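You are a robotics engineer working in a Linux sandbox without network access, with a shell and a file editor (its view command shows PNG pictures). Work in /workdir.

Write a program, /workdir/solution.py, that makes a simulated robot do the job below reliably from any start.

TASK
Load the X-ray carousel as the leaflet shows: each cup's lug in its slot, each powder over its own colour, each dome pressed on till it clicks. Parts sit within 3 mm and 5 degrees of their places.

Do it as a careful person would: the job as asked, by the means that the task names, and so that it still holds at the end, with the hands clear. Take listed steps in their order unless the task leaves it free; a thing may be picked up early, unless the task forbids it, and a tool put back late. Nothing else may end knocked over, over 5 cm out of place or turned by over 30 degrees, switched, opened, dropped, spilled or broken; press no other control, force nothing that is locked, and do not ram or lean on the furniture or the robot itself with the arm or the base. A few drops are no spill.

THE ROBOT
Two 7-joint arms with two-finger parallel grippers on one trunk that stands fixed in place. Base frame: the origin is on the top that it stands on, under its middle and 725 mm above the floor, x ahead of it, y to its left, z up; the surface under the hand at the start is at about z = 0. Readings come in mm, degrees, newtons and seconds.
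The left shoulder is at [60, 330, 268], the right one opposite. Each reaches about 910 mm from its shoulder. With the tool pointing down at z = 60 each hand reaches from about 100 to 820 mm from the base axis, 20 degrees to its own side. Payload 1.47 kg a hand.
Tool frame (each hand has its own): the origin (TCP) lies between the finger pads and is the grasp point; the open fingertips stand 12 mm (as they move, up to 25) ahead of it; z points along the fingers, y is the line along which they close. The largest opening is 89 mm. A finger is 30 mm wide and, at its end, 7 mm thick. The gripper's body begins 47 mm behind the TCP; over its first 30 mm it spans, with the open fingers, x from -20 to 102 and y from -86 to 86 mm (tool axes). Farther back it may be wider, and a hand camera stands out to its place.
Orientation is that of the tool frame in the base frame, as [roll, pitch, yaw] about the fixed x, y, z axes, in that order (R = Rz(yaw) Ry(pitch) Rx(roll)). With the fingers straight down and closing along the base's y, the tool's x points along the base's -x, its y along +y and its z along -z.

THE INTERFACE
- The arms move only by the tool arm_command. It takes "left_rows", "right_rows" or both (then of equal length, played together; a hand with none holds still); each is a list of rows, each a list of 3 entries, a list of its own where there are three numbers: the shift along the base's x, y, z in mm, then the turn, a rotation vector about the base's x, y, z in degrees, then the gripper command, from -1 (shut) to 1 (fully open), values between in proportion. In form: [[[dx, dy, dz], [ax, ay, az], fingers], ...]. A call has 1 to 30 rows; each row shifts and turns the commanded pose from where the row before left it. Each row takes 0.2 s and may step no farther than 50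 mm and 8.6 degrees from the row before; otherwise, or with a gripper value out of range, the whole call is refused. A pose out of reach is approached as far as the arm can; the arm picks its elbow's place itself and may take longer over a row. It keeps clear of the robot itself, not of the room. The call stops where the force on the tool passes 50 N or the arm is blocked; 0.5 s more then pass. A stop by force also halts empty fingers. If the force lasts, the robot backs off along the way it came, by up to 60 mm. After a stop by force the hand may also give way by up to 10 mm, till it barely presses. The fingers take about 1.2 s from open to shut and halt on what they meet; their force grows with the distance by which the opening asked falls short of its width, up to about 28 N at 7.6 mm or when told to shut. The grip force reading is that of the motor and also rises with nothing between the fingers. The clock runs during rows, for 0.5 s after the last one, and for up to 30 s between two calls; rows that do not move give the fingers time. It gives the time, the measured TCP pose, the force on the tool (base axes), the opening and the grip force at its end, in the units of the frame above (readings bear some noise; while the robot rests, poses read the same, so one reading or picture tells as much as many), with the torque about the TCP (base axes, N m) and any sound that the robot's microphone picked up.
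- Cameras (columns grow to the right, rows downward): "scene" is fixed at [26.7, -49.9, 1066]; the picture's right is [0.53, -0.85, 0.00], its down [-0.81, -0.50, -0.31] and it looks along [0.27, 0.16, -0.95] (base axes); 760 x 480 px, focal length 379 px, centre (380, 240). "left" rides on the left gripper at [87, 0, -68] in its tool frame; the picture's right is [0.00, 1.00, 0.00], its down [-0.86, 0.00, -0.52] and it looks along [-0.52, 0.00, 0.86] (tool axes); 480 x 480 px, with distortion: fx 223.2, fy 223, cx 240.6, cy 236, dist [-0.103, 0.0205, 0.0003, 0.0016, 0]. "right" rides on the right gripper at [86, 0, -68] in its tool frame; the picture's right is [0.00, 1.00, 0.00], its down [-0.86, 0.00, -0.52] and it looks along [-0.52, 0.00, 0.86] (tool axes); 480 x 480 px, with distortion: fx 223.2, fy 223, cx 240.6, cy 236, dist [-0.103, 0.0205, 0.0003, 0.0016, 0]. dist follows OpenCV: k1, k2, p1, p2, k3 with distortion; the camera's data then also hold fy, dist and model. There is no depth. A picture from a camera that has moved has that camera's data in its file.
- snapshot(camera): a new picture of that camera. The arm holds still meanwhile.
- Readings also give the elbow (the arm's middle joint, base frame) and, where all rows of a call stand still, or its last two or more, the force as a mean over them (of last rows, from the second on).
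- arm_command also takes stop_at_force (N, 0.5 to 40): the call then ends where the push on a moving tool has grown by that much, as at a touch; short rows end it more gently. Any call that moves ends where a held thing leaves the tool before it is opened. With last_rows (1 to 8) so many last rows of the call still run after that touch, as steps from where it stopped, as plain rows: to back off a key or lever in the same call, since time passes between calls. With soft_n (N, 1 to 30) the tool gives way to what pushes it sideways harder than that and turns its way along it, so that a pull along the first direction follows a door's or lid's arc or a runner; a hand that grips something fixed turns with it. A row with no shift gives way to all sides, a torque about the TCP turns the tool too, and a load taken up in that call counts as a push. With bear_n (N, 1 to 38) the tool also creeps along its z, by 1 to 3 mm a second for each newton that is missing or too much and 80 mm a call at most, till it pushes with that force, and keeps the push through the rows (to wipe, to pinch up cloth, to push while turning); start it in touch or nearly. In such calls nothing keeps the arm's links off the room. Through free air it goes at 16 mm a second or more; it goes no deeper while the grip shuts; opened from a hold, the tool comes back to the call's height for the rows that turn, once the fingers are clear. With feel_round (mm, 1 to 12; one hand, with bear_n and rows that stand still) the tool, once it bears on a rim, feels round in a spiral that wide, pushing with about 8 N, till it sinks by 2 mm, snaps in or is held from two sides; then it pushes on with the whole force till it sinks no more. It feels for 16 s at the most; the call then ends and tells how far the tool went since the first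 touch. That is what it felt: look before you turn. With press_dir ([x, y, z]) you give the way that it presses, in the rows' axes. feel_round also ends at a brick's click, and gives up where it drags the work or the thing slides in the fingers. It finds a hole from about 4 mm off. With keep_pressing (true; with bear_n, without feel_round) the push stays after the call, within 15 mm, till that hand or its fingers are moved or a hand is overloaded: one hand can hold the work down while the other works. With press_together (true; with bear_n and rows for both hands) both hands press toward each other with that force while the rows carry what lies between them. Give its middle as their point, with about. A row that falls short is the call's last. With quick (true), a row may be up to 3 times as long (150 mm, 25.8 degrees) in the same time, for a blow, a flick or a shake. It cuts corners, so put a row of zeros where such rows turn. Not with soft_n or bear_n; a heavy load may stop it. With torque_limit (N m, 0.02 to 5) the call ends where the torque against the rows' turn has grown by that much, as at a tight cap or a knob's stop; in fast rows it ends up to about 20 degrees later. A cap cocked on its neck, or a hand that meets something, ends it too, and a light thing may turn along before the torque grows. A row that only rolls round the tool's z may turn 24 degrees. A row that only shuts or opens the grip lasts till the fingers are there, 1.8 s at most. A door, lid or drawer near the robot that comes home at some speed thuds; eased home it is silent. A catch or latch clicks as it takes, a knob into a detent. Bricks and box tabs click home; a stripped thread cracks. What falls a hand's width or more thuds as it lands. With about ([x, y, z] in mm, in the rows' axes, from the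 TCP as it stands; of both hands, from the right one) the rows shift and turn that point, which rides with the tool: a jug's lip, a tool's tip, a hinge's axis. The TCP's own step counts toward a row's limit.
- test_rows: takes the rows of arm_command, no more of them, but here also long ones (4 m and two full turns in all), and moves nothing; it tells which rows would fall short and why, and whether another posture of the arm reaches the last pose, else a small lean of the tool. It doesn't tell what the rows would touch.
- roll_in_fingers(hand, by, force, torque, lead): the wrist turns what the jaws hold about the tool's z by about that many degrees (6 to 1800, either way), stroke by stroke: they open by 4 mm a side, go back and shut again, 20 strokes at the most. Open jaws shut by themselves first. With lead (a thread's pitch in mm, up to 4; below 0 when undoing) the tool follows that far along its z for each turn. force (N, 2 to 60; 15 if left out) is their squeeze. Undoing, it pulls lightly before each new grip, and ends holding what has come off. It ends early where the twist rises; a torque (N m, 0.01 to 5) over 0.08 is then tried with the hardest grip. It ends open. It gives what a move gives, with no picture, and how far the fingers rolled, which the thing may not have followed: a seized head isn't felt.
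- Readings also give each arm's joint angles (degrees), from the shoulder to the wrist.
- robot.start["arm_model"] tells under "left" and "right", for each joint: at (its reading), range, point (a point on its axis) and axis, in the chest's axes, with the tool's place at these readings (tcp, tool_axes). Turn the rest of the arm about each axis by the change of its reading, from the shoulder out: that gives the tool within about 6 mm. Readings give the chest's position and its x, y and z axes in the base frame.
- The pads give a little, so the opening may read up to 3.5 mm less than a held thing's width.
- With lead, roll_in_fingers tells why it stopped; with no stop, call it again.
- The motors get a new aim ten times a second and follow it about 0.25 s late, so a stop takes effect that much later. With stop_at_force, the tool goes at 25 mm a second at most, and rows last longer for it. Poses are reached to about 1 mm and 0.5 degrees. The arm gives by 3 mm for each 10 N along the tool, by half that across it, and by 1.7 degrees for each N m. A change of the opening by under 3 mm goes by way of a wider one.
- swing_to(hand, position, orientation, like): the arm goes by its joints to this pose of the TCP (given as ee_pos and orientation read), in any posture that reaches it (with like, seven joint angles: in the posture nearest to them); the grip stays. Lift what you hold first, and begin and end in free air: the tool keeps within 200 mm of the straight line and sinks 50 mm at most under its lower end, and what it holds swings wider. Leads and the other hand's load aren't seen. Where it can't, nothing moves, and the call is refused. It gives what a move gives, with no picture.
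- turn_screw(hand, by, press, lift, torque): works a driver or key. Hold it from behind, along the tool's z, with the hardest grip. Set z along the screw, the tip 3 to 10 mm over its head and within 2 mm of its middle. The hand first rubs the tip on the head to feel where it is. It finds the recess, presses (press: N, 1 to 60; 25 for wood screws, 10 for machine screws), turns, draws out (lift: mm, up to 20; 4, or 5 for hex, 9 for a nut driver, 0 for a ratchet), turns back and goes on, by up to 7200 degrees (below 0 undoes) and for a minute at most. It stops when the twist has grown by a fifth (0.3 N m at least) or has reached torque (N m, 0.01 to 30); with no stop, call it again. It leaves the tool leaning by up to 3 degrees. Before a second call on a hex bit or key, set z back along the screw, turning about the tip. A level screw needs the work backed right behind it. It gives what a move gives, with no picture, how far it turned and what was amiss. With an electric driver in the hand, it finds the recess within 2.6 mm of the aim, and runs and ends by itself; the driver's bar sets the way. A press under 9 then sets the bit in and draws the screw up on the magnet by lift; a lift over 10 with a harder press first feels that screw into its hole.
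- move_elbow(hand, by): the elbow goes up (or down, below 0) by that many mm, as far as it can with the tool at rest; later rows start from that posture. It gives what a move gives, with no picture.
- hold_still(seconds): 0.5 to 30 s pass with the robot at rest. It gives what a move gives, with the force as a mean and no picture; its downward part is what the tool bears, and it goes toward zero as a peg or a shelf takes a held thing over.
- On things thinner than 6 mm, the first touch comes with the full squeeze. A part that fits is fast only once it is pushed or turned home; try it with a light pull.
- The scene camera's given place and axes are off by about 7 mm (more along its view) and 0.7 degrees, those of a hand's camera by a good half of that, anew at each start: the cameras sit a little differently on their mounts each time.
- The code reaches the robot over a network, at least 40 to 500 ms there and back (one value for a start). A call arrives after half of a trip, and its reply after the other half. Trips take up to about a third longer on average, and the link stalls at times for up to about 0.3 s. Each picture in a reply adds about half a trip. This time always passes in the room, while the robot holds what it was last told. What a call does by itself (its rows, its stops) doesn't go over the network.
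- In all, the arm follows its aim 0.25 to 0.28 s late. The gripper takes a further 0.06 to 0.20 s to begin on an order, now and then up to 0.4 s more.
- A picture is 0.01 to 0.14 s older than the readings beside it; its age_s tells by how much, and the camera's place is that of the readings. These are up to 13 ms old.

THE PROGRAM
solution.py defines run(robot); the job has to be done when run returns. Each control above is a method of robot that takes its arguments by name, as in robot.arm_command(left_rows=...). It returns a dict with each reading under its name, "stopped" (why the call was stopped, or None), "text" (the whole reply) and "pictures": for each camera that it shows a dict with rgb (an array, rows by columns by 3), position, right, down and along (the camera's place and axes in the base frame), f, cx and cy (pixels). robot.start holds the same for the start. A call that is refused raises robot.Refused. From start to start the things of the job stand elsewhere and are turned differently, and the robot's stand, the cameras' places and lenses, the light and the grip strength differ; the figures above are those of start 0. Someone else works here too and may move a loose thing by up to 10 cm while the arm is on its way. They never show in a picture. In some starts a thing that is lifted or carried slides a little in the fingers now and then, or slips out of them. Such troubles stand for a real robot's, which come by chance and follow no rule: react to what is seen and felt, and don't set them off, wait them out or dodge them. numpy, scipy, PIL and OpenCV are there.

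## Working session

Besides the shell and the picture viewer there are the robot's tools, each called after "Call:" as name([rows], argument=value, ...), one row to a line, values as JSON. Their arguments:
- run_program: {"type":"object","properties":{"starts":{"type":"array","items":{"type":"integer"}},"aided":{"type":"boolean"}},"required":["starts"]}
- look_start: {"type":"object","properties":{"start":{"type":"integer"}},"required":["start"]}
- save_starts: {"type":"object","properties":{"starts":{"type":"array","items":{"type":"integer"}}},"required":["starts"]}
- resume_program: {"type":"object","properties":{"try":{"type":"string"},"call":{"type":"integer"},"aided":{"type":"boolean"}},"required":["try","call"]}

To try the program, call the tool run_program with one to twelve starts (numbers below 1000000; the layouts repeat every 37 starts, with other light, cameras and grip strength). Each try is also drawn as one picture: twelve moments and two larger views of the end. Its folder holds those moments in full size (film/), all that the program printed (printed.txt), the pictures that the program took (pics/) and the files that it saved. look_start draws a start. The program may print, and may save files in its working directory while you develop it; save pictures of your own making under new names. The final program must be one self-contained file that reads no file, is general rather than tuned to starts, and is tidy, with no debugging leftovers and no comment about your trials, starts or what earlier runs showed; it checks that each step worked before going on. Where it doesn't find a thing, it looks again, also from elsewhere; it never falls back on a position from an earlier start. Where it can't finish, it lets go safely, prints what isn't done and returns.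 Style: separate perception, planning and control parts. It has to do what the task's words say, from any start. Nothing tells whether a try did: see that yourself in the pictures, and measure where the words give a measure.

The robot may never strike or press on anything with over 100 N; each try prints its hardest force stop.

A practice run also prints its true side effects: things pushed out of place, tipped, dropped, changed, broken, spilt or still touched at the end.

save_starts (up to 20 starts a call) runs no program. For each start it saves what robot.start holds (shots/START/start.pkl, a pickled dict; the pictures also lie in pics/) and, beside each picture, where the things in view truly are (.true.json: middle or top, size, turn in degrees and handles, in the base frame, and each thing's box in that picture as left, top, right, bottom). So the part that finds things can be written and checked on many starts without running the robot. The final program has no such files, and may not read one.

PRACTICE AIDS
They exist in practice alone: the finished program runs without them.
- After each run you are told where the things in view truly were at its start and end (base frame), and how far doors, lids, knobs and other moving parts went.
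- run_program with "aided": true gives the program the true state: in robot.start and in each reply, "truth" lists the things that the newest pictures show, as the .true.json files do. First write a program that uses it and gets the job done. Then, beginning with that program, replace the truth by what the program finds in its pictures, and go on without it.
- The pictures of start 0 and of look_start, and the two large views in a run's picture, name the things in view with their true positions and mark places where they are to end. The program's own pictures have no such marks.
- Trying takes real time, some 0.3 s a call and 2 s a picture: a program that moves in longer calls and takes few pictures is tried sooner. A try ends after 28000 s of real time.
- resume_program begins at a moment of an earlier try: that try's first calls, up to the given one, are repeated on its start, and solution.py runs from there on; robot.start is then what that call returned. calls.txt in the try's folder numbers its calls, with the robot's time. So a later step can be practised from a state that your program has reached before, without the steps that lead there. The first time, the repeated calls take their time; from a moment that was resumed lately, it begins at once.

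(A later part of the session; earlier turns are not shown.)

```bash
cd /workdir; python3 -c "
import json,glob,pickle,numpy as np
for s in range(20,40):
    T={}
    for c in ['scene','left','right']:
        for t in json.load(open(f'shots/{s}/pics/000_{c}.true.json'))['things']:
            T[(t['name'],tuple(t['centre']))]=t
    print(s,len(T),'; '.join(f\"{k[0].replace('sample','').replace('powder','').strip()[:4]} {int(k[1][0])},{int(k[1][1])}\"+(f' y{t[\"yaw\"]}' if 'leaf' in k[0] else '') for k,t in sorted(T.items())))
for s in range(40):
    d=pickle.load(open(f'shots/{s}/start.pkl','rb'))
    p=d['pictures']['scene']
    print(s,p['position'],np.round(p['along'],2),p['f'],p['rgb'].shape[:2],'dist' in p,'|',d['pictures']['left']['f'],d['pictures']['left']['rgb'].shape[:2],np.round(d['left_ee_pos']),np.round(d['right_ee_pos']),d['chest position'])
"
```

```text
20 15 blue 228,-267; box  650,530; gree 145,-235; leaf 579,48 y-86.0; red 291,-104; caro 178,55; cup 249,283; cup 253,378; cup 430,455; cup 510,349; dome 268,-346; dome 303,192; dome 333,445; dome 334,-243; yell 195,-152
21 15 blue 63,-99; box  600,480; gree 229,-358; leaf 528,39 y-84.0; red 374,56; caro 226,35; cup 71,142; cup 179,-135; cup 278,289; cup 357,476; dome 205,475; dome 225,-275; dome 258,201; dome 301,-303; yell 280,-174
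22 14 blue 107,139; gree 269,-163; leaf 609,65 y-135.0; red 315,-220; caro 331,197; cup 413,464; cup 494,294; cup 523,546; cup 554,348; dome 32,93; dome 256,9; dome 660,415; dome 820,464; yell 352,5
23 14 blue 238,-10; gree 317,-404; leaf 627,-65 y-99.0; red 213,-412; caro 225,-147; cup 117,31; cup 171,135; cup 211,276; cup 396,-116; dome 280,399; dome 321,230; dome 330,-308; dome 477,-493; yell 362,32
24 14 blue 332,120; gree 298,-44; leaf 550,227 y-84.0; red 259,43; caro 269,257; cup 53,450; cup 110,626; cup 291,502; cup 349,421; dome 211,401; dome 239,-156; dome 413,573; dome 441,-135; yell 364,-66
25 13 blue 442,278; gree 400,71; leaf 626,126 y-97.0; red 463,165; caro 315,200; cup 336,619; cup 346,372; cup 462,621; dome 136,240; dome 153,412; dome 168,20; dome 455,451; yell 277,73
26 15 blue 191,-506; box  600,180; gree 346,-487; leaf 485,-295 y-89.0; red 59,-712; caro 239,-269; cup 80,-138; cup 101,167; cup 227,-77; cup 470,96; dome 156,-40; dome 255,-565; dome 275,-444; dome 298,-76; yell 74,-582
27 14 blue 349,-502; box  650,230; gree 247,-149; leaf 555,-331 y-92.0; caro 275,-341; cup 188,44; cup 221,128; cup 268,-53; cup 403,-86; dome 274,218; dome 326,-578; dome 334,-711; dome 452,82; yell 115,-253
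28 14 blue 403,-268; gree 400,-371; leaf 635,4 y-94.0; red 301,-240; caro 258,-57; cup 201,195; cup 232,436; cup 419,388; cup 467,43; dome 276,-390; dome 314,476; dome 422,118; dome 465,-170; yell 270,103
29 15 blue 373,-139; box  650,580; gree 308,-236; leaf 564,133 y-95.0; red 307,-3; caro 300,170; cup 225,334; cup 342,439; cup 385,348; cup 395,515; dome 226,506; dome 233,433; dome 243,-123; dome 439,-176; yell 127,249
30 13 gree 155,-136; leaf 520,54 y-139.0; red 104,-62; caro 243,224; cup 287,458; cup 387,352; cup 491,387; cup 711,271; dome 198,-30; dome 292,76; dome 447,462; dome 513,264; yell 43,155
31 14 blue 373,-267; gree 199,-180; leaf 604,-183 y-83.0; red 247,-404; caro 360,-104; cup 105,-17; cup 196,-97; cup 341,203; cup 421,158; dome 146,-240; dome 156,146; dome 251,264; dome 466,-475; yell 373,-350
32 14 blue 181,125; gree 97,229; leaf 516,-1 y-141.0; red 275,-121; caro 365,186; cup 235,335; cup 364,456; cup 511,323; cup 660,339; dome 136,70; dome 155,273; dome 333,349; dome 521,562; yell 131,-98
33 15 blue 400,201; box  700,630; gree 401,107; leaf 606,94 y-86.0; red 383,26; caro 236,125; cup 251,550; cup 313,375; cup 386,291; cup 429,498; dome 204,449; dome 243,296; dome 362,-160; dome 414,-70; yell 242,-29
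34 14 blue 340,-146; gree 178,-192; leaf 601,151 y-96.0; red 104,-48; caro 241,122; cup 197,407; cup 260,280; cup 283,428; cup 431,229; dome 97,449; dome 360,331; dome 407,-16; dome 541,-259; yell 377,167
35 14 blue 331,-226; gree 558,-333; leaf 596,-71 y-90.0; red 318,-115; caro 205,101; cup 323,335; cup 412,7; cup 428,108; cup 547,347; dome 188,294; dome 232,-147; dome 400,-230; dome 440,416; yell 473,-376
36 14 blue 257,-96; box  650,580; gree 376,28; leaf 574,132 y-82.0; red 92,-35; caro 210,94; cup -21,202; cup 279,259; cup 280,436; dome 207,-186; dome 279,571; dome 398,478; dome 435,-238; yell 61,72
37 14 blue 320,-86; box  700,680; gree 216,-209; leaf 618,120 y-94.0; red 454,-151; caro 272,173; cup 240,402; cup 358,371; cup 452,374; dome 170,0; dome 380,588; dome 427,4; dome 578,531; yell 265,329
38 14 blue 264,-120; gree 95,-167; leaf 597,86 y-94.0; red 327,-189; caro 242,100; cup 67,223; cup 357,344; cup 439,244; cup 454,595; dome 247,-253; dome 291,505; dome 485,451; dome 549,-281; yell 418,-49
39 13 blue 361,-306; box  650,430; gree 256,-338; leaf 583,-92 y-85.0; red 242,-409; caro 304,-71; cup 105,-171; cup 183,415; cup 230,85; dome 245,-230; dome 338,217; dome 340,-388; dome 519,263
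0 [  26.7  -49.9 1066. ] [ 0.27  0.16 -0.95] 379.0 (480, 760) False | 223.2 (480, 480) [403. 481. 332.] [462.  23. 324.] [0.2, -0.1, 267.9]
1 [-116.8 1095.5  438.2] [ 0.38 -0.87 -0.32] 640.9 (480, 760) False | 223.2 (480, 480) [370. 278. 333.] [462. -27. 255.] [0.1, -0.1, 267.9]
2 [  37.6 -181.4 1080. ] [ 0.2   0.2  -0.96] 577.4 (480, 760) False | 223.2 (480, 480) [434. 163. 297.] [ 410. -215.  257.] [-0.2, 0.1, 268.1]
3 [ -30.  -197.8 1170.5] [ 0.33  0.14 -0.93] 659.4 (480, 760) False | 223.2 (480, 480) [446. 123. 280.] [ 371. -277.  341.] [0.1, -0.0, 268.0]
4 [ 412.  -605.3 1132.8] [-0.06  0.3  -0.95] 486.0 (480, 760) False | 223.2 (480, 480) [384. -75. 312.] [ 437. -495.  295.] [-0.1, -0.0, 268.1]
5 [-100.3 1262.2  971.7] [ 0.21 -0.72 -0.66] 659.4 (480, 760) False | 223.2 (480, 480) [405. 497. 307.] [385.  70. 330.] [-0.2, -0.1, 267.9]
6 [  67.9  298.2 1114.3] [ 0.15 -0.02 -0.99] 570.5 (480, 760) False | 223.2 (480, 480) [ 68. 730. 349.] [388.  52. 348.] [0.0, 0.0, 268.1]
7 [-253.9  107.7  872.5] [ 0.49 -0.32 -0.81] 497.5 (480, 760) False | 223.2 (480, 480) [462. -26. 304.] [ 665. -330.  216.] [-0.1, -0.2, 267.9]
8 [ -28.3   -7.6 1083.9] [ 0.3  -0.06 -0.95] 659.4 (480, 760) False | 223.2 (480, 480) [463.  -1. 242.] [ 374. -520.  321.] [-0.1, 0.1, 268.0]
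9 [ 533.8 -785.   972.5] [-0.18  0.52 -0.84] 474.0 (480, 760) False | 223.2 (480, 480) [463.  -5. 321.] [ 334. -464.  349.] [-0.1, 0.1, 268.0]
10 [  -4.7   51.8 1087.1] [ 0.23  0.17 -0.96] 428.6 (480, 760) False | 223.2 (480, 480) [ 68. 730. 312.] [463.   3. 291.] [0.1, -0.1, 267.9]
11 [ -49.7   10.5 1102.6] [ 0.28  0.1  -0.95] 539.7 (480, 760) False | 223.2 (480, 480) [245. 685. 301.] [504. -63. 265.] [-0.0, 0.0, 267.9]
12 [ 205.5 -440.8 1188. ] [ 0.09  0.1  -0.99] 498.6 (480, 760) False | 223.2 (480, 480) [462. -27. 336.] [ 365. -525.  349.] [0.0, 0.0, 268.1]
13 [ -96.4  303.7 1502.4] [ 0.22  0.04 -0.97] 659.4 (480, 760) False | 223.2 (480, 480) [440. 466. 295.] [386.  65. 327.] [-0.1, 0.0, 268.2]
14 [ -68.1   86.9 1089.1] [ 0.33  0.02 -0.94] 659.4 (480, 760) False | 223.2 (480, 480) [368. 555. 315.] [462.  29. 327.] [-0.3, -0.1, 268.1]
15 [ -12.5    1.4 1037.1] [ 0.18  0.23 -0.96] 486.5 (480, 760) False | 223.2 (480, 480) [382. 537. 294.] [461.  42. 244.] [-0.0, -0.2, 268.1]
16 [609.3 903.7 725.8] [-0.36 -0.64 -0.68] 572.8 (480, 760) False | 223.2 (480, 480) [362. 424. 313.] [462.  27. 258.] [-0.3, 0.1, 267.9]
17 [  28.7   86.4 1101.4] [ 0.19  0.   -0.98] 644.6 (480, 760) False | 223.2 (480, 480) [343. 311. 335.] [390. -32. 285.] [0.1, -0.1, 268.0]
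18 [-138.9  -92.4  853.1] [ 0.57  0.25 -0.78] 433.9 (480, 760) False | 223.2 (480, 480) [448. 458. 293.] [463.  13. 309.] [0.1, 0.0, 267.9]
19 [-115.7  266.8 1489.4] [ 0.23 -0.02 -0.97] 659.4 (480, 760) False | 223.2 (480, 480) [406. 463. 259.] [456.  82. 247.] [-0.2, -0.0, 267.9]
20 [ -96.8  -49.1 1084. ] [ 0.27  0.09 -0.96] 497.4 (480, 760) False | 223.2 (480, 480) [419. 446. 252.] [522.  10. 268.] [0.1, -0.1, 267.9]
21 [-484.5  844.4 1522. ] [ 0.43 -0.41 -0.8 ] 659.4 (480, 760) False | 223.2 (480, 480) [395. 241. 319.] [387. -62. 329.] [-0.1, 0.1, 268.0]
22 [ 605.1 1306.4  978.9] [-0.09 -0.76 -0.65] 659.4 (480, 760) False | 223.2 (480, 480) [483. 457. 346.] [462. -22. 270.] [-0.1, 0.1, 268.0]
23 [ -32.9    8.  1116.2] [ 0.25  0.03 -0.97] 634.5 (480, 760) False | 223.2 (480, 480) [462.  23. 250.] [ 415. -448.  316.] [-0.1, -0.1, 267.9]
24 [-761.8 1098.2  624.5] [ 0.71 -0.58 -0.4 ] 659.4 (480, 760) False | 223.2 (480, 480) [ 68. 730. 246.] [463.   4. 338.] [0.1, -0.1, 268.0]
25 [  -2.8 -229.7  766.5] [ 0.37  0.51 -0.78] 536.3 (480, 760) False | 223.2 (480, 480) [402. 455. 291.] [458.  62. 246.] [-0.1, -0.1, 268.0]
26 [-250.5  420.7  682.5] [ 0.46 -0.62 -0.63] 520.2 (480, 760) False | 223.2 (480, 480) [462. -26. 320.] [  68. -730.  338.] [-0.1, -0.1, 268.0]
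27 [ -39.5  -22.2 1083.1] [ 0.27 -0.08 -0.96] 567.4 (480, 760) False | 223.2 (480, 480) [462. -33. 256.] [ 355. -542.  277.] [0.1, -0.3, 267.9]
28 [115.1 828.5 682.2] [ 0.2  -0.74 -0.64] 525.9 (480, 760) False | 223.2 (480, 480) [386.  66. 348.] [ 473. -368.  244.] [0.0, 0.2, 267.8]
29 [  32.9   60.5 1075.7] [ 0.21  0.07 -0.97] 620.6 (480, 760) False | 223.2 (480, 480) [469. 464. 340.] [463.   8. 288.] [-0.0, 0.0, 267.9]
30 [ 738.1 1011.   341.2] [-0.4  -0.88 -0.26] 659.4 (480, 760) False | 223.2 (480, 480) [382. 514. 289.] [462.  18. 320.] [-0.0, 0.0, 268.0]
31 [  49.  -107.2 1093. ] [ 0.17  0.01 -0.99] 600.9 (480, 760) False | 223.2 (480, 480) [463.  -6. 324.] [ 445. -479.  271.] [0.0, 0.0, 268.1]
32 [ 351.3 1083.4  641.2] [-0.08 -0.81 -0.58] 608.3 (480, 760) False | 223.2 (480, 480) [419. 485. 292.] [462.  16. 265.] [0.1, 0.1, 268.1]
33 [-17.5 793.4 747.7] [ 0.4  -0.55 -0.74] 597.5 (480, 760) False | 223.2 (480, 480) [382. 492. 258.] [390.  34. 333.] [-0.0, -0.0, 268.2]
34 [  44.3  187.7 1087.6] [ 0.18 -0.14 -0.97] 545.2 (480, 760) False | 223.2 (480, 480) [342. 311. 349.] [462. -10. 301.] [-0.0, -0.1, 268.0]
35 [  30.6    4.8 1100.5] [ 0.2  -0.01 -0.98] 610.2 (480, 760) False | 223.2 (480, 480) [423. 187. 293.] [ 426. -180.  259.] [0.2, 0.1, 268.0]
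36 [-100.6   20.   777.4] [ 0.38  0.13 -0.91] 322.0 (480, 760) False | 223.2 (480, 480) [431. 474. 281.] [387.  59. 288.] [-0.1, 0.0, 268.0]
37 [  33.5  168.2 1100. ] [ 0.21 -0.07 -0.97] 659.4 (480, 760) False | 223.2 (480, 480) [444. 475. 257.] [462.  17. 247.] [0.0, -0.1, 268.0]
38 [ -19.   152.9 1181.7] [ 0.17 -0.01 -0.99] 570.6 (480, 760) False | 223.2 (480, 480) [425. 345. 302.] [455. -84. 264.] [-0.2, 0.1, 268.1]
39 [-144.9  432.3  926.8] [ 0.36 -0.36 -0.86] 447.7 (480, 760) False | 223.2 (480, 480) [425. 184. 249.] [ 406. -222.  314.] [0.1, -0.1, 268.1]
```

View /workdir/runs/003_start3/pics/000_scene.png

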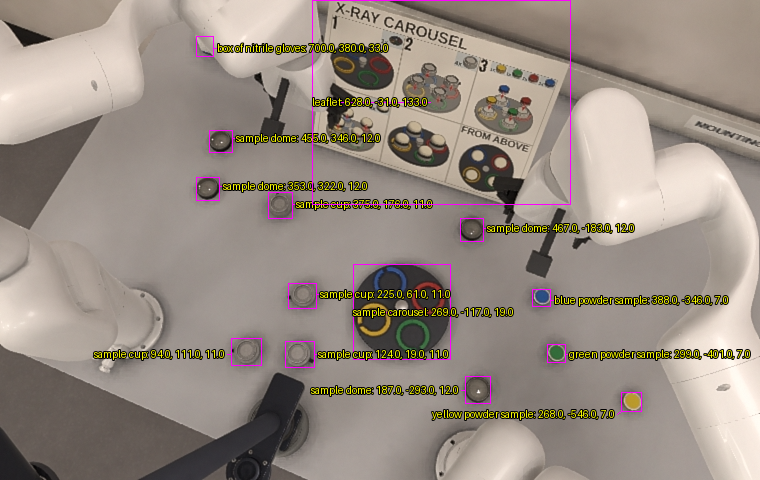

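```bash
cd /workdir; python3 -c "
import cv2,numpy as np
a=cv2.imread('shots/30/pics/000_scene.png');b=cv2.imread('shots/1/pics/000_scene.png')
cv2.imwrite('m.png',np.vstack([cv2.resize(a[150:480],None,fx=2,fy=2,interpolation=cv2.INTER_CUBIC),cv2.resize(b[220:420,80:460],None,fx=4,fy=4,interpolation=cv2.INTER_CUBIC)]))
"
```

```text
(no output)
```

View /workdir/m.png

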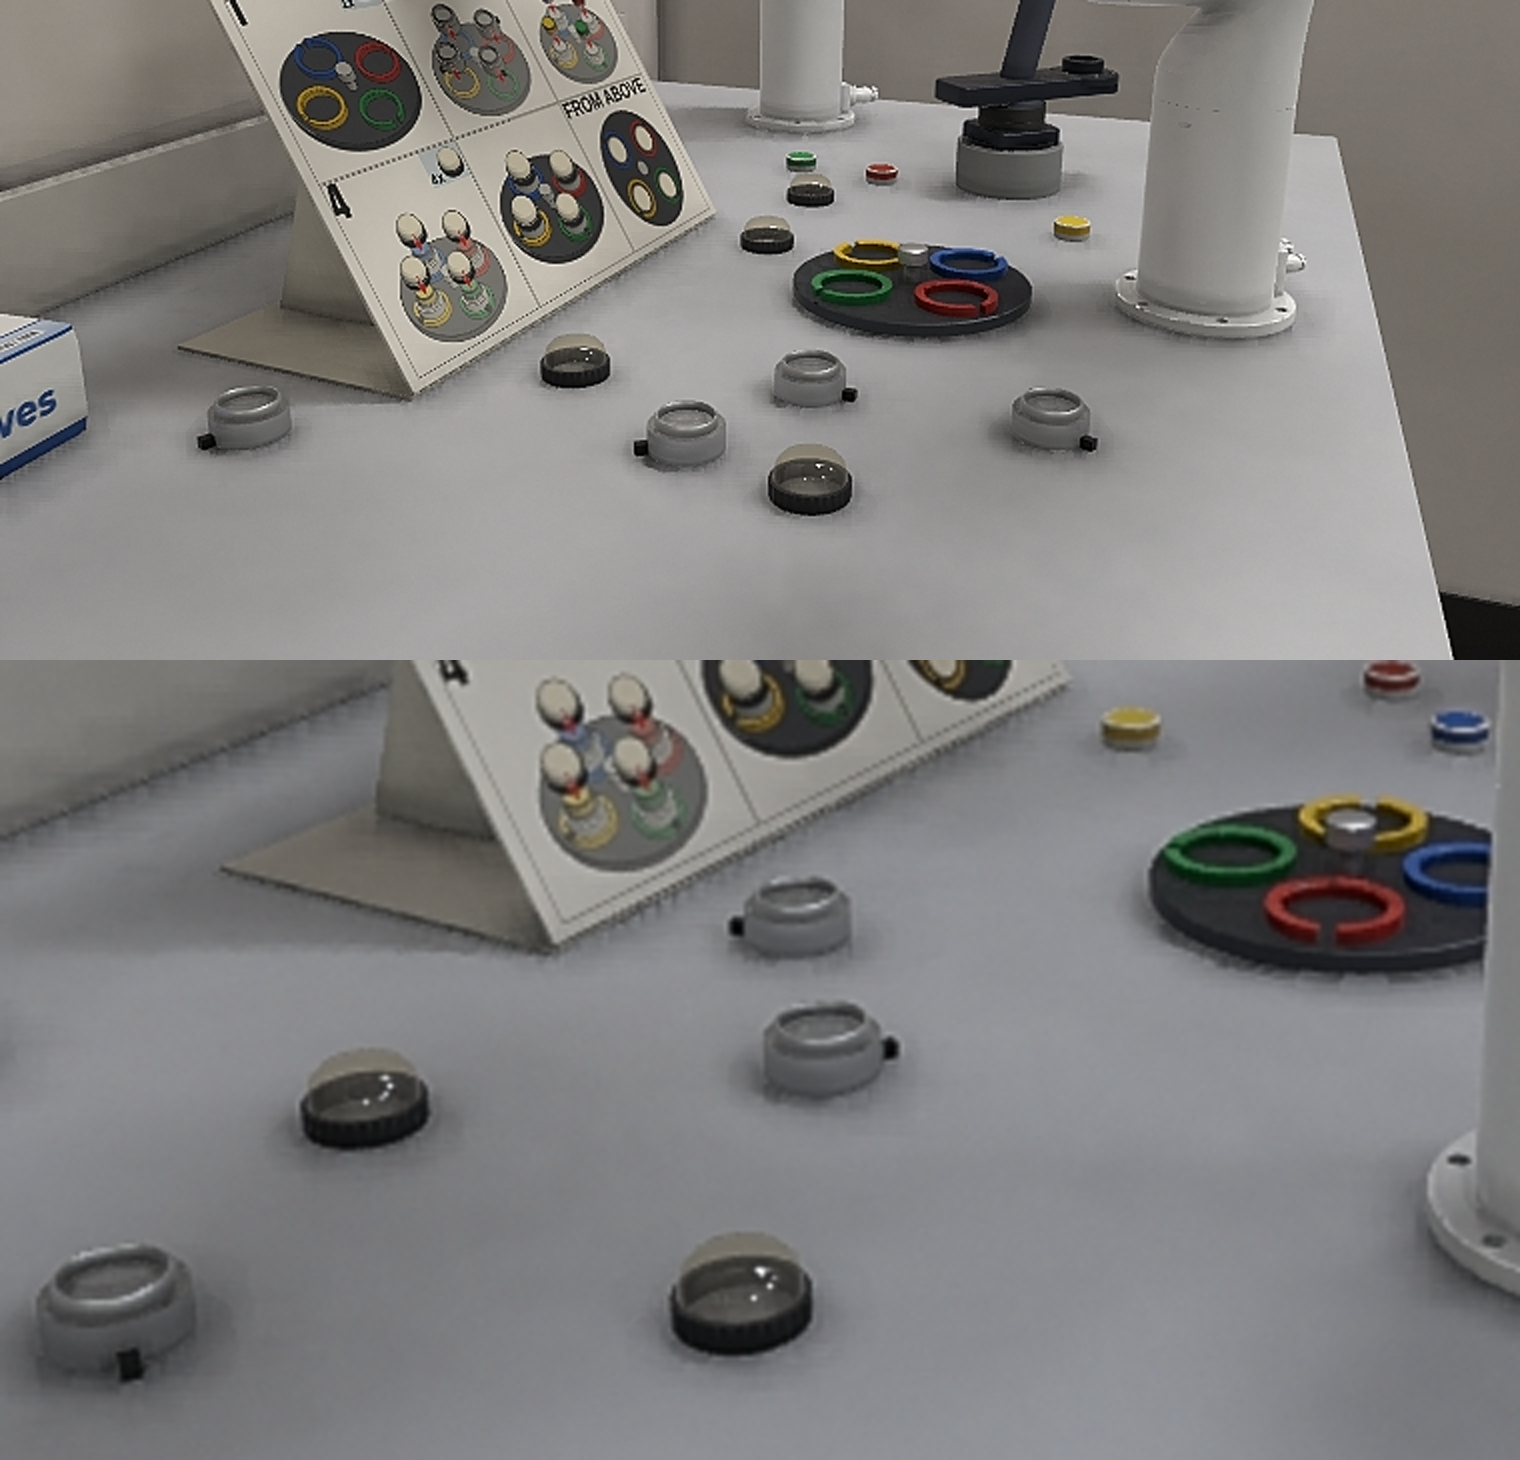

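```bash
mkdir -p /workdir/dev && cd /workdir && cat > dev/xlib.py <<'EOF'
import numpy as np, pickle, time, os
from scipy.spatial.transform import Rotation as Rot
SH={'left':np.array([60.,330.]),'right':np.array([60.,-330.])}
def wrap(a): return (a+180)%360-180
def Rtool(psi,tilt=0):
    c,s=np.cos(np.radians(psi)),np.sin(np.radians(psi))
    return np.array([[c,s,0],[s,-c,0],[0,0,-1.]])@Rot.from_euler('y',tilt,degrees=True).as_matrix()
class X:
    def __init__(s,robot):
        s.r=robot; s.last=robot.start; s.g={'left':1,'right':1}; s.shots=[]; s.truth=robot.start.get('truth')
    def pose(s,h): return np.array(s.last[h+'_ee_pos']),Rot.from_euler('xyz',s.last[h+'_orientation'],degrees=True).as_matrix()
    def az(s,h,p): d=np.array(p[:2])-SH[h]; return np.degrees(np.arctan2(d[1],d[0]))
    def show(s,h,tag=''):
        l=s.last; print(tag,h,'t',l['t'],l[h+'_ee_pos'],l[h+'_orientation'],'F',l[h+'_force'],'gap',l[h+'_finger_gap'],l[h+'_grasp_force'],'J',l[h+'_joint angles'],'stop',l['stopped'],{k:v for k,v in l.items() if 'sound' in k or 'hear' in k})
    def cmd(s,h,rows,**k):
        for i in range(0,len(rows),30):
            s.last=s.r.arm_command(**{h+'_rows':rows[i:i+30]},**k)
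            if s.last['stopped']: print('STOPPED',s.last['stopped']); break
        return s.last
    def rows(s,h,p,psi,tilt=0,step=35):
        p0,R0=s.pose(h); p=np.array(p,float)
        psi0=np.degrees(np.arctan2(R0[0,1],-R0[1,1])); t0=np.degrees(np.arcsin(R0[2,0]))
        a0,a1=s.az(h,p0),s.az(h,p)
        dpsi=(a1+wrap(psi-a1))-(a0+wrap(psi0-a0))
        n=int(max(np.linalg.norm(p-p0)/step,np.hypot(dpsi,tilt-t0)/7.5))+1
        out=[];Rp=R0
        for i in range(1,n+1):
            R=Rtool(psi0+dpsi*i/n,t0+(tilt-t0)*i/n)
            out.append([((p-p0)/n).tolist(),Rot.from_matrix(R@Rp.T).as_rotvec(degrees=True).tolist(),s.g[h]]);Rp=R
        return out
    def go(s,h,p,psi,tilt=0,step=35,**k):
        s.cmd(h,s.rows(h,p,psi,tilt,step)+[[[0,0,0],[0,0,0],s.g[h]]],**k); s.show(h,f'go {np.round(p,1)} {psi:.0f} {tilt}')
    def grip(s,h,mm):
        s.g[h]=float(np.clip(mm/89*2-1,-1,1)); s.cmd(h,[[[0,0,0],[0,0,0],s.g[h]]]*2); s.show(h,f'grip {mm}')
    def snap(s,c,tag=''):
        r=s.r.snapshot(camera=c); s.shots.append(dict(tag=tag,cam=c,pic=r['pictures'][c],read={k:v for k,v in r.items() if k!='pictures'},last={k:v for k,v in s.last.items() if k!='pictures'}))
        pickle.dump(s.shots,open('shots.pkl','wb')); s.truth=r.get('truth'); return r
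    def view(s,h,c,psi,z,tilt=0,back=0,tag=''):
        u=np.array([np.cos(np.radians(psi)),np.sin(np.radians(psi))])
        s.go(h,[*(np.array(c[:2])+back*u),z],psi,tilt); s.snap(h,tag)
EOF
cat > dev/e1.py <<'EOF'
def run(robot):
    x=X(robot); print(os.getcwd(), robot.start['truth'][:2])
    C=(269,-117)
    x.go('left',[350,330,250],120)
    print(x.last['text']); print(x.last.keys(), x.last['pictures'].keys())
    for psi,z,back in [(180,70,-20),(135,120,-20),(90,70,-20),(0,70,-20),(-45,150,-20),(-90,70,-20)]:
        x.view('right',C,psi,z,0,back,'car')
    print(x.shots[-1]['read']['text'])
    x.view('right',C,-45,80,-25,30,'car')
    x.view('right',(388,-346),90,100,0,0,'blue')
    x.view('right',(388,-346),90,22,0,0,'blue')
    x.view('right',(388,-346),90,22,-20,0,'blue')
    x.go('right',[388,-346,100],150)
    x.view('right',(467,-183),170,100,0,0,'dome')
    x.view('right',(467,-183),170,22,0,0,'dome')
    x.go('right',[400,-183,200],170)
    x.go('right',[470,-100,230],180,-25); x.snap('right','leaf')
    x.go('right',[470,30,230],180,-25); x.snap('right','leaf')
    x.go('right',[350,-330,250],120)
    x.view('left',(375,176),37,100,0,0,'cup')
    x.view('left',(375,176),37,25,0,0,'cup')
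    x.view('left',(375,176),37,25,-20,0,'cup')
    x.view('left',(375,176),127,45,0,0,'cup')
    x.view('left',(375,176),127,45,0,-87,'cup')
    x.view('left',(375,176),127,25,-25,40,'cup')
    x.go('left',[350,330,150],0)
    for p,psi,t in [((760,330,30),0,0),((800,330,30),0,0),((830,330,30),0,0),((860,330,30),0,0),((830,330,100),0,0),((830,330,30),120,0),((78,37,30),0,0),((78,37,30),90,0),((32,93,30),60,0),((-21,202,30),0,0),((94,111,30),45,0),((180,330,30),0,0)]:
        t0=time.time()
        r=robot.test_rows(left_rows=x.rows('left',p,psi,t,step=50)); print(p,psi,t,round(time.time()-t0,2),{k:v for k,v in r.items() if k not in('pictures','truth')})
EOF
cat dev/xlib.py dev/e1.py > solution.py
```

```text
(no output)
```

Call:
run_program(starts=[3], aided=true)

```text
start 3: the program ran to its end; ended at 91 s after 58 calls; force stops 0; side effects: none; picture: runs/004_start3/film.png
truly, at the start (base frame, mm): sample carousel middle [269.0, -117.0, 19.0], turned -91.0 degrees; sample cup middle [124.0, 19.0, 11.0], turned -93.0 degrees; blue powder sample middle [388.0, -346.0, 7.0], turned 64.0 degrees; sample cup middle [94.0, 111.0, 11.0], turned 107.0 degrees; red powder sample middle [118.0, -400.0, 7.0], turned -21.0 degrees; sample cup middle [225.0, 61.0, 11.0], turned 118.0 degrees; green powder sample middle [299.0, -401.0, 7.0], turned 122.0 degrees; sample cup middle [375.0, 176.0, 11.0], turned 37.0 degrees; yellow powder sample middle [268.0, -546.0, 7.0], turned 17.0 degrees; sample dome middle [455.0, 346.0, 12.0], turned 107.0 degrees; sample dome middle [353.0, 322.0, 12.0], turned 170.0 degrees; sample dome middle [187.0, -293.0, 12.0], turned -101.0 degrees; sample dome middle [467.0, -183.0, 12.0], turned 180.0 degrees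; leaflet middle [628.0, -31.0, 133.0], turned -87.0 degrees; box of nitrile gloves middle [700.0, 380.0, 33.0], turned -86.0 degrees
truly, at the end (base frame, mm): sample carousel middle [184.0, -144.0, 19.0], turned -87.0 degrees; sample cup middle [124.0, 19.0, 11.0], turned -93.0 degrees; blue powder sample middle [388.0, -346.0, 7.0], turned 64.0 degrees; sample cup middle [94.0, 111.0, 11.0], turned 107.0 degrees; red powder sample middle [118.0, -400.0, 7.0], turned -21.0 degrees; sample cup middle [225.0, 61.0, 11.0], turned 118.0 degrees; green powder sample middle [299.0, -401.0, 7.0], turned 122.0 degrees; sample cup middle [375.0, 176.0, 11.0], turned 37.0 degrees; yellow powder sample middle [268.0, -546.0, 7.0], turned 17.0 degrees; sample dome middle [455.0, 346.0, 12.0], turned 107.0 degrees; sample dome middle [353.0, 322.0, 12.0], turned 170.0 degrees; sample dome middle [187.0, -293.0, 12.0], turned -101.0 degrees; sample dome middle [467.0, -183.0, 12.0], turned 180.0 degrees; box of nitrile gloves middle [700.0, 380.0, 33.0], turned -86.0 degrees; leaflet middle [628.0, -31.0, 133.0], turned -87.0 degrees
 clear posture reaches the last pose from here; it does with the tool turned by [0.0, -30.0, 0.0] degrees about the base axes)'}
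(830, 330, 30) 120 0 0.92 {'stopped': None, 'text': 'left hand would fall short: row 16, 17 (row 16: the arm is stretched; short by 19.0 mm and 4.0 degrees; no clear posture reaches the last pose from here; it does with the tool turned by [15.0, -26.0, 0.0] degrees about the base axes)', 'left hand would fall short': 'row 16, 17 (row 16: the arm is stretched; short by 19.0 mm and 4.0 degrees; no clear posture reaches the last pose from here; it does with the tool turned by [15.0, -26.0, 0.0] degrees about the base axes)'}
(78, 37, 30) 0 0 0.63 {'stopped': None, 'text': 'every row is in reach', 'every row is in reach': ''}
(78, 37, 30) 90 0 0.72 {'stopped': None, 'text': "left hand would fall short: row 13 (row 13: the arm would meet the robot's body; short by 19.0 mm and 4.0 degrees; no clear posture reaches the last pose from here)", 'left hand would fall short': "row 13 (row 13: the arm would meet the robot's body; short by 19.0 mm and 4.0 degrees; no clear posture reaches the last pose from here)"}
(32, 93, 30) 60 0 0.59 {'stopped': None, 'text': 'every row is in reach', 'every row is in reach': ''}
(-21, 202, 30) 0 0 0.68 {'stopped': None, 'text': 'left hand would fall short: row 4, 5, 6, 7, 8, 9 (row 4: joint 2, 4 at its end (1 is at the shoulder); short by 5.0 mm and 0.0 degrees; no clear posture reaches the last pose from here; it does with the tool turned by [15.0, 0.0, 0.0] degrees about the base axes)', 'left hand would fall short': 'row 4, 5, 6, 7, 8, 9 (row 4: joint 2, 4 at its end (1 is at the shoulder); short by 5.0 mm and 0.0 degrees; no clear posture reaches the last pose from here; it does with the tool turned by [15.0, 0.0, 0.0] degrees about the base axes)'}
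(94, 111, 30) 45 0 0.6 {'stopped': None, 'text': 'every row is in reach', 'every row is in reach': ''}
(180, 330, 30) 0 0 0.65 {'stopped': None, 'text': 'left hand would fall short: row 4, 5 (row 4: joint 4 at its end (1 is at the shoulder); short by 16.0 mm and 0.0 degrees; no clear posture reaches the last pose from here; it does with the tool turned by [-11.0, 11.0, 0.0] degrees about the base axes)', 'left hand would fall short': 'row 4, 5 (row 4: joint 4 at its end (1 is at the shoulder); short by 16.0 mm and 0.0 degrees; no clear posture reaches the last pose from here; it does with the tool turned by [-11.0, 11.0, 0.0] degrees about the base axes)'}
```

```bash
cd /workdir; ls runs/004_start3 runs/004_start3/pics runs/004_start3/film| tr '\n' ' '; cut -c1-330 runs/004_start3/printed.txt | head -75; head -5 runs/004_start3/calls.txt | cut -c1-300
```

```text
runs/004_start3: calls.txt film film.png pics printed.txt shots.pkl solution.py  runs/004_start3/film: 00_0s.png 01_7s.png 02_19s.png 03_27s.png 04_33s.png 05_44s.png 06_49s.png 07_63s.png 08_69s.png 09_75s.png 10_86s.png 11_91s.png  runs/004_start3/pics: 000_left.json 000_left.png 000_right.json 000_right.png 000_scene.json 000_scene.png 006_right.json 006_right.png 008_right.json 008_right.png 011_right.json 011_right.png 013_right.json 013_right.png 016_right.json 016_right.png 018_right.json 018_right.png 021_right.json 021_right.png 024_right.json 024_right.png 026_right.json 026_right.png 028_right.json 028_right.png 033_right.json 033_right.png 035_right.json 035_right.png 039_right.json 039_right.png 041_right.json 041_right.png 045_left.json 045_left.png 048_left.json 048_left.png 050_left.json 050_left.png 053_left.json 053_left.png 055_left.json 055_left.png 058_left.json 058_left.png /workdir/runs/004_start3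 [{'name': 'sample carousel', 'centre': [269.0, -117.0, 19.0], 'size': [176.0, 176.0, 38.0], 'yaw': -91.0, 'tilt': 0, 'foot_top_z': [0.0, 38.0]}, {'name': 'sample cup', 'centre': [124.0, 19.0, 11.0], 'size': [52.0, 44.0, 22.0], 'yaw': -93.0, 'tilt': 0, 'foot_top_z': [0.0, 22.0]}]
go [350 330 250] 120 0 left t 10.1 [352.1, 327.9, 252.1] [-179.9, 0.0, 120.0] F [0.3, -0.2, 0.3] gap 88.8 0.1 J [-17.4, -38.0, 14.4, 145.0, 9.3, 72.4, 111.2] stop None {}
t: 10.1
left_ee_pos: [352.1, 327.9, 252.1]
left_orientation: [-179.9, 0.0, 120.0]
left_force: [0.3, -0.2, 0.3]
left_wrist_torque: [0.01, 0.01, 0.04]
left_finger_gap: 88.8
left_grasp_force: 0.1
left_joint angles: [-17.4, -38.0, 14.4, 145.0, 9.3, 72.4, 111.2]
left_elbow: [-71.8, 273.8, 530.0]
right_ee_pos: [370.6, -276.6, 341.3]
right_orientation: [180.0, 0.0, 180.0]
right_force: [0.6, -0.1, 0.0]
right_wrist_torque: [0.01, 0.02, 0.05]
right_finger_gap: 88.7
right_grasp_force: 0.1
right_joint angles: [72.0, -47.2, -39.5, 125.4, -27.9, 93.8, -139.3]
right_elbow: [35.3, -517.1, 496.7]
left joints allow a turn about the tool's z of: [360.0, -130.0]
chest position: [0.1, -0.0, 268.0]
chest axes: [[1.0, 0.0, 0.0], [0.0, 1.0, 0.0], [0.0, 0.0, 1.0]]
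dict_keys(['stopped', 'text', 't', 'left_ee_pos', 'left_orientation', 'left_force', 'left_wrist_torque', 'left_finger_gap', 'left_grasp_force', 'left_joint angles', 'left_elbow', 'right_ee_pos', 'right_orientation', 'right_force', 'right_wrist_torque', 'right_finger_gap', 'right_grasp_force', 'right_joint angles', 'right_elbow',
go [ 289. -117.   70.] 180 0 right t 13.2 [288.3, -116.2, 69.2] [-179.9, 0.0, 180.0] F [-0.3, 0.4, 0.4] gap 88.7 0.1 J [89.2, -17.6, -50.1, 159.2, -24.1, 34.8, -119.4] stop None {}
go [ 283.1 -131.1  120. ] 135 0 right t 16.4 [284.3, -131.8, 121.2] [179.9, 0.2, 134.8] F [-0.2, 0.4, 0.7] gap 88.7 0.1 J [75.2, -29.1, -35.4, 158.8, -22.7, 47.8, -75.8] stop None {}
go [ 269. -137.   70.] 90 0 right t 19.3 [267.7, -136.6, 70.6] [-179.9, -0.1, 90.2] F [0.1, 0.5, -0.3] gap 88.7 0.1 J [67.0, -20.5, -27.7, 165.2, -16.6, 34.2, -35.6] stop None {}
go [ 249. -117.   70.] 0 0 right t 23.6 [250.3, -117.2, 70.2] [-180.0, 0.0, 0.0] F [0.0, -0.1, 0.4] gap 88.7 0.0 J [54.7, -18.2, -7.4, 165.2, -4.2, 33.0, 51.2] stop None {}
go [ 254.9 -102.9  150. ] -45 0 right t 26.7 [255.3, -103.6, 150.7] [179.9, 0.1, -45.0] F [-0.5, -1.1, 0.1] gap 88.7 0.0 J [48.3, -28.3, 0.9, 156.9, 0.7, 51.4, 93.5] stop None {}
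go [269. -97.  70.] -90 0 right t 29.8 [269.0, -96.8, 69.8] [-179.8, -0.2, -90.3] F [0.1, -0.7, 0.5] gap 88.7 0.2 J [38.4, -12.4, 10.6, 160.1, 3.8, 32.2, 135.8] stop None {}
taken
go [ 290.2 -138.2   80. ] -45 -25 right t 33.0 [289.1, -138.6, 79.8] [-179.9, 25.1, -44.4] F [-0.7, -0.3, 0.2] gap 88.7 0.1 J [50.6, -11.2, -25.0, 156.4, 27.0, 45.6, 49.7] stop None {}
go [ 388. -346.  100.] 90 0 right t 38.5 [389.5, -345.3, 102.0] [-180.0, 0.1, 89.8] F [0.2, 0.0, -0.4] gap 88.7 0.2 J [47.5, -22.7, -52.4, 154.2, -26.6, 43.3, -72.4] stop None {}
go [ 388. -346.   22.] 90 0 right t 40.9 [389.5, -345.1, 20.9] [179.9, 0.0, 90.1] F [0.4, 0.0, -0.4] gap 88.7 0.0 J [64.7, 3.2, -65.6, 157.7, 8.2, 21.0, -98.6] stop None {}
go [ 388. -346.   22.] 90 -20 right t 43.3 [386.8, -346.5, 22.2] [-180.0, 19.9, 90.0] F [0.1, 0.3, -0.2] gap 88.7 0.0 J [84.6, 12.0, -76.7, 156.4, -19.4, 24.9, -64.2] stop None {}
go [ 388 -346  100] 150 0 right t 46.8 [388.2, -346.5, 100.6] [179.9, 0.1, 150.0] F [-1.0, 0.3, 0.1] gap 88.7 0.2 J [148.6, 16.8, -150.1, 155.5, 13.0, 39.8, -162.6] stop None {}
go [ 467. -183.  100.] 170 0 right t 49.2 [465.6, -182.6, 100.8] [-179.7, -0.3, 170.0] F [0.4, -0.4, 0.5] gap 88.7 0.1 J [149.9, -6.7, -129.8, 134.7, -7.9, 41.6, -144.2] stop None {}
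go [ 467. -183.   22.] 170 0 right t 51.5 [467.2, -183.3, 20.1] [179.9, 0.2, 170.0] F [-1.2, -1.0, -0.1] gap 88.7 0.1 J [155.3, -22.0, -137.8, 135.6, -29.4, 30.9, -128.9] stop None {}
go [ 400 -183  200] 170 0 right t 54.4 [398.7, -181.7, 200.1] [179.9, 0.3, 170.0] F [-0.3, 0.3, 0.8] gap 88.7 0.1 J [150.2, 27.4, -131.0, 138.7, 23.1, 61.8, -165.5] stop None {}
go [ 470 -100  230] 180 -25 right t 56.3 [471.7, -101.7, 230.9] [179.8, 24.5, 179.8] F [0.2, 0.5, -0.5] gap 88.7 0.2 J [148.5, 27.0, -118.3, 137.2, 19.1, 35.8, -161.5] stop None {}
go [470  30 230] 180 -25 right t 58.8 [467.3, 31.3, 228.0] [-179.9, 25.0, -180.0] F [-0.2, -0.1, 0.4] gap 88.7 0.1 J [126.4, 26.4, -86.0, 119.9, 13.7, 40.2, -143.9] stop None {}
go [ 350 -330  250] 120 0 right t 62.7 [350.7, -328.9, 251.5] [180.0, -0.2, 120.1] F [1.0, 0.7, 0.2] gap 88.7 0.0 J [141.8, 43.7, -149.9, 144.5, 21.0, 76.1, -140.8] stop None {}
go [375. 176. 100.] 37 0 left t 66.2 [374.3, 174.5, 99.1] [179.8, 0.1, 37.2] F [0.4, 0.0, -0.4] gap 88.8 0.1 J [5.4, -10.8, 21.4, 151.6, 6.6, 38.6, 58.5] stop None {}
go [375. 176.  25.] 37 0 left t 68.6 [374.7, 178.6, 24.8] [-179.7, 0.0, 37.2] F [-0.2, -0.3, 0.5] gap 88.8 0.0 J [3.5, 3.7, 21.6, 153.7, -3.9, 23.2, 65.8] stop None {}
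go [375. 176.  25.] 37 -20 left t 70.9 [376.4, 175.2, 25.3] [179.8, 19.6, 36.6] F [-0.6, 0.9, -0.5] gap 88.8 0.1 J [-4.2, 10.4, 22.5, 143.5, 19.2, 39.7, 38.8] stop None {}
go [375. 176.  45.] 127 0 left t 75.2 [375.1, 176.2, 44.9] [179.7, 0.4, 127.1] F [-0.6, -0.1, -0.6] gap 88.8 0.1 J [1.5, -0.8, 24.6, 153.8, 0.5, 26.4, 152.8] stop None {}
go [427.4 106.5  45. ] 127 0 left t 77.5 [427.0, 106.2, 45.6] [-179.9, -0.4, 127.2] F [0.1, 0.3, -0.2] gap 88.8 0.0 J [6.5, 12.8, 24.2, 136.7, -9.8, 32.4, 165.7] stop None {}
go [350.9 207.9  25. ] 127 -25 left t 80.3 [350.6, 209.1, 25.2] [-179.9, 25.2, 127.1] F [-0.4, -0.2, 0.1] gap 88.8 0.1 J [-8.5, -3.1, 36.1, 162.5, 103.9, 12.7, 53.3] stop None {}
go [350 330 150] 0 0 left t 85.6 [349.7, 328.6, 148.2] [-179.9, 0.0, -0.4] F [-0.3, -0.3, 0.0] gap 88.8 0.0 J [-16.4, -31.5, 17.1, 158.5, 11.0, 52.4, -8.9] stop None {}
(760, 330, 30) 0 0 0.82 {'stopped': None, 'text': 'every row is in reach', 'every row is in reach': ''}
(800, 330, 30) 0 0 0.79 {'stopped': None, 'text': 'left hand would fall short: row 10 (row 10: the arm is stretched; short by 17.0 mm and 0.0 degrees; no clear posture reaches the last pose from here; it does with the tool turned by [21.0, -21.0, 0.0] degrees about the base axes)', 'left hand would fall short': 'row 10 (row 10: 
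(830, 330, 30) 0 0 0.77 {'stopped': None, 'text': 'left hand would fall short: row 10 (row 10: the arm is stretched; short by 48.0 mm and 0.0 degrees; no clear posture reaches the last pose from here; it does with the tool turned by [0.0, -30.0, 0.0] degrees about the base axes)', 'left hand would fall short': 'row 10 (row 10: t
(860, 330, 30) 0 0 0.86 {'stopped': None, 'text': 'left hand would fall short: row 10, 11 (row 10: the arm is stretched; short by 31.0 mm and 0.0 degrees; no clear posture reaches the last pose from here)', 'left hand would fall short': 'row 10, 11 (row 10: the arm is stretched; short by 31.0 mm and 0.0 degrees; no clear posture
(830, 330, 100) 0 0 0.83 {'stopped': None, 'text': 'left hand would fall short: row 9, 10 (row 9: the arm is stretched; short by 5.0 mm and 0.0 degrees; no clear posture reaches the last pose from here; it does with the tool turned by [0.0, -30.0, 0.0] degrees about the base axes)', 'left hand would fall short': 'row 9, 10 (row 
(830, 330, 30) 120 0 0.92 {'stopped': None, 'text': 'left hand would fall short: row 16, 17 (row 16: the arm is stretched; short by 19.0 mm and 4.0 degrees; no clear posture reaches the last pose from here; it does with the tool turned by [15.0, -26.0, 0.0] degrees about the base axes)', 'left hand would fall short': 'row 16, 17
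(78, 37, 30) 0 0 0.63 {'stopped': None, 'text': 'every row is in reach', 'every row is in reach': ''}
(78, 37, 30) 90 0 0.72 {'stopped': None, 'text': "left hand would fall short: row 13 (row 13: the arm would meet the robot's body; short by 19.0 mm and 4.0 degrees; no clear posture reaches the last pose from here)", 'left hand would fall short': "row 13 (row 13: the arm would meet the robot's body; short by 19.0 mm and 4.0 degr
(32, 93, 30) 60 0 0.59 {'stopped': None, 'text': 'every row is in reach', 'every row is in reach': ''}
(-21, 202, 30) 0 0 0.68 {'stopped': None, 'text': 'left hand would fall short: row 4, 5, 6, 7, 8, 9 (row 4: joint 2, 4 at its end (1 is at the shoulder); short by 5.0 mm and 0.0 degrees; no clear posture reaches the last pose from here; it does with the tool turned by [15.0, 0.0, 0.0] degrees about the base axes)', 'left hand wo
(94, 111, 30) 45 0 0.6 {'stopped': None, 'text': 'every row is in reach', 'every row is in reach': ''}
(180, 330, 30) 0 0 0.65 {'stopped': None, 'text': 'left hand would fall short: row 4, 5 (row 4: joint 4 at its end (1 is at the shoulder); short by 16.0 mm and 0.0 degrees; no clear posture reaches the last pose from here; it does with the tool turned by [-11.0, 11.0, 0.0] degrees about the base axes)', 'left hand would fall sho
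1 6.7 s arm_command
2 10.1 s arm_command
3 13.2 s arm_command
4 13.7 s snapshot
5 16.4 s arm_command
```

View /workdir/runs/004_start3/film.png

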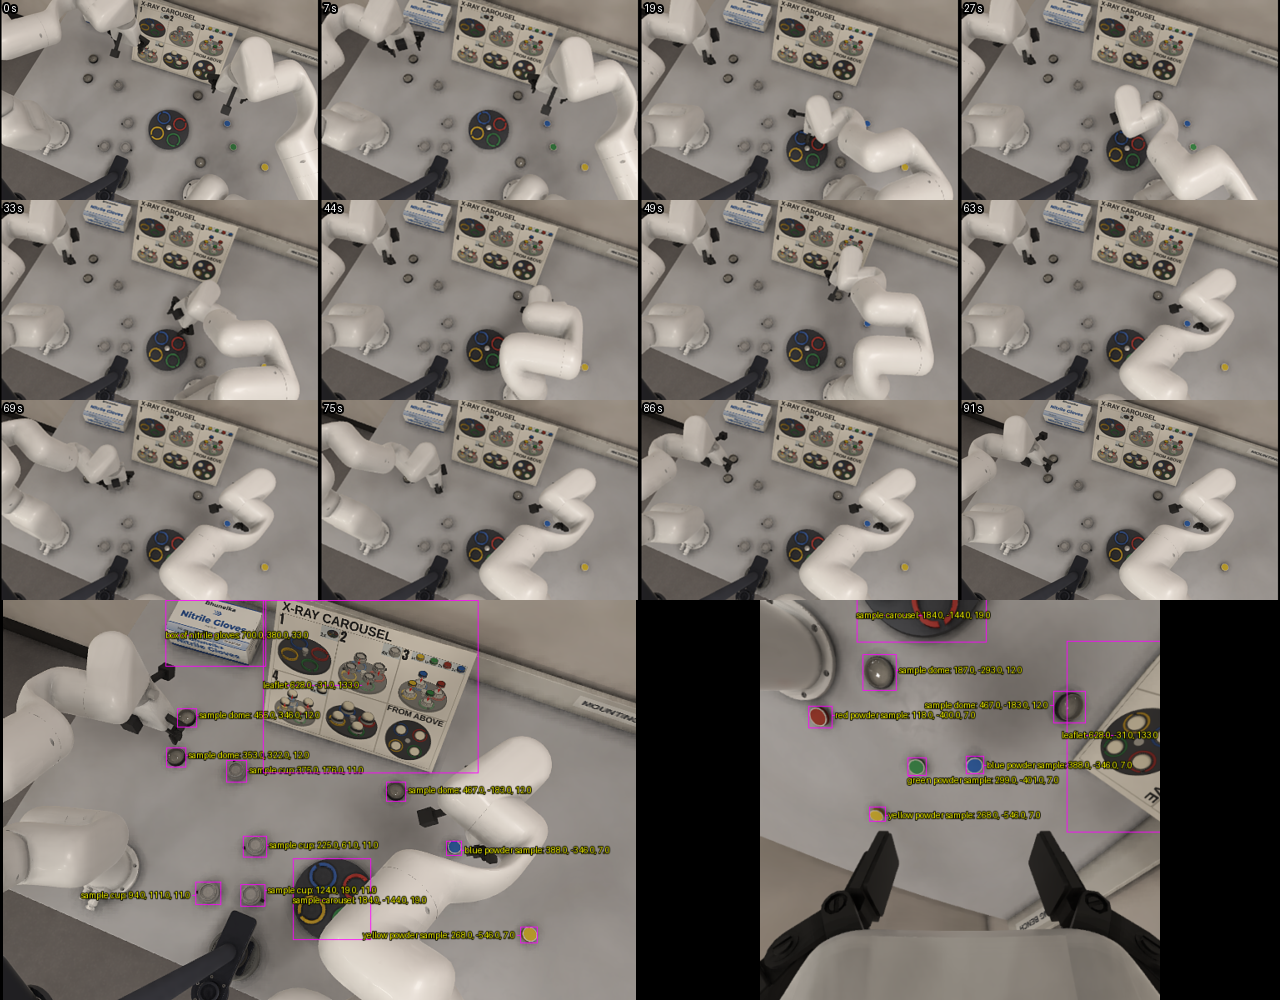

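```bash
cd /workdir; python3 -c "
import cv2,numpy as np,pickle
S=pickle.load(open('runs/004_start3/shots.pkl','rb'))
ims=[s['pic']['rgb'][:,:,::-1] for s in S]
sel=[0,3,5,7,8,9,10,11,12,14,15,19]
cv2.imwrite('m.png',np.vstack([np.hstack([ims[j] for j in sel[i:i+4]]) for i in (0,4,8)]))
print({k:v for k,v in S[0]['pic'].items() if k!='rgb'}); print(S[0]['read'].keys())
"
```

```text
{'position': array([ 201.1, -115.7,  136.4]), 'right': array([-0.0011,  1.    , -0.    ]), 'down': array([0.8559, 0.001 , 0.5171]), 'along': array([ 5.171e-01,  6.000e-04, -8.559e-01]), 'f': 223.2, 'cx': 240.6, 'cy': 236.0, 'fy': 223.0, 'dist': array([-0.103 ,  0.0205,  0.0003,  0.0016,  0.    ]), 'model': 'radial', 'age_s': 0.034}
dict_keys(['stopped', 'text', 'taken', 'truth'])
```

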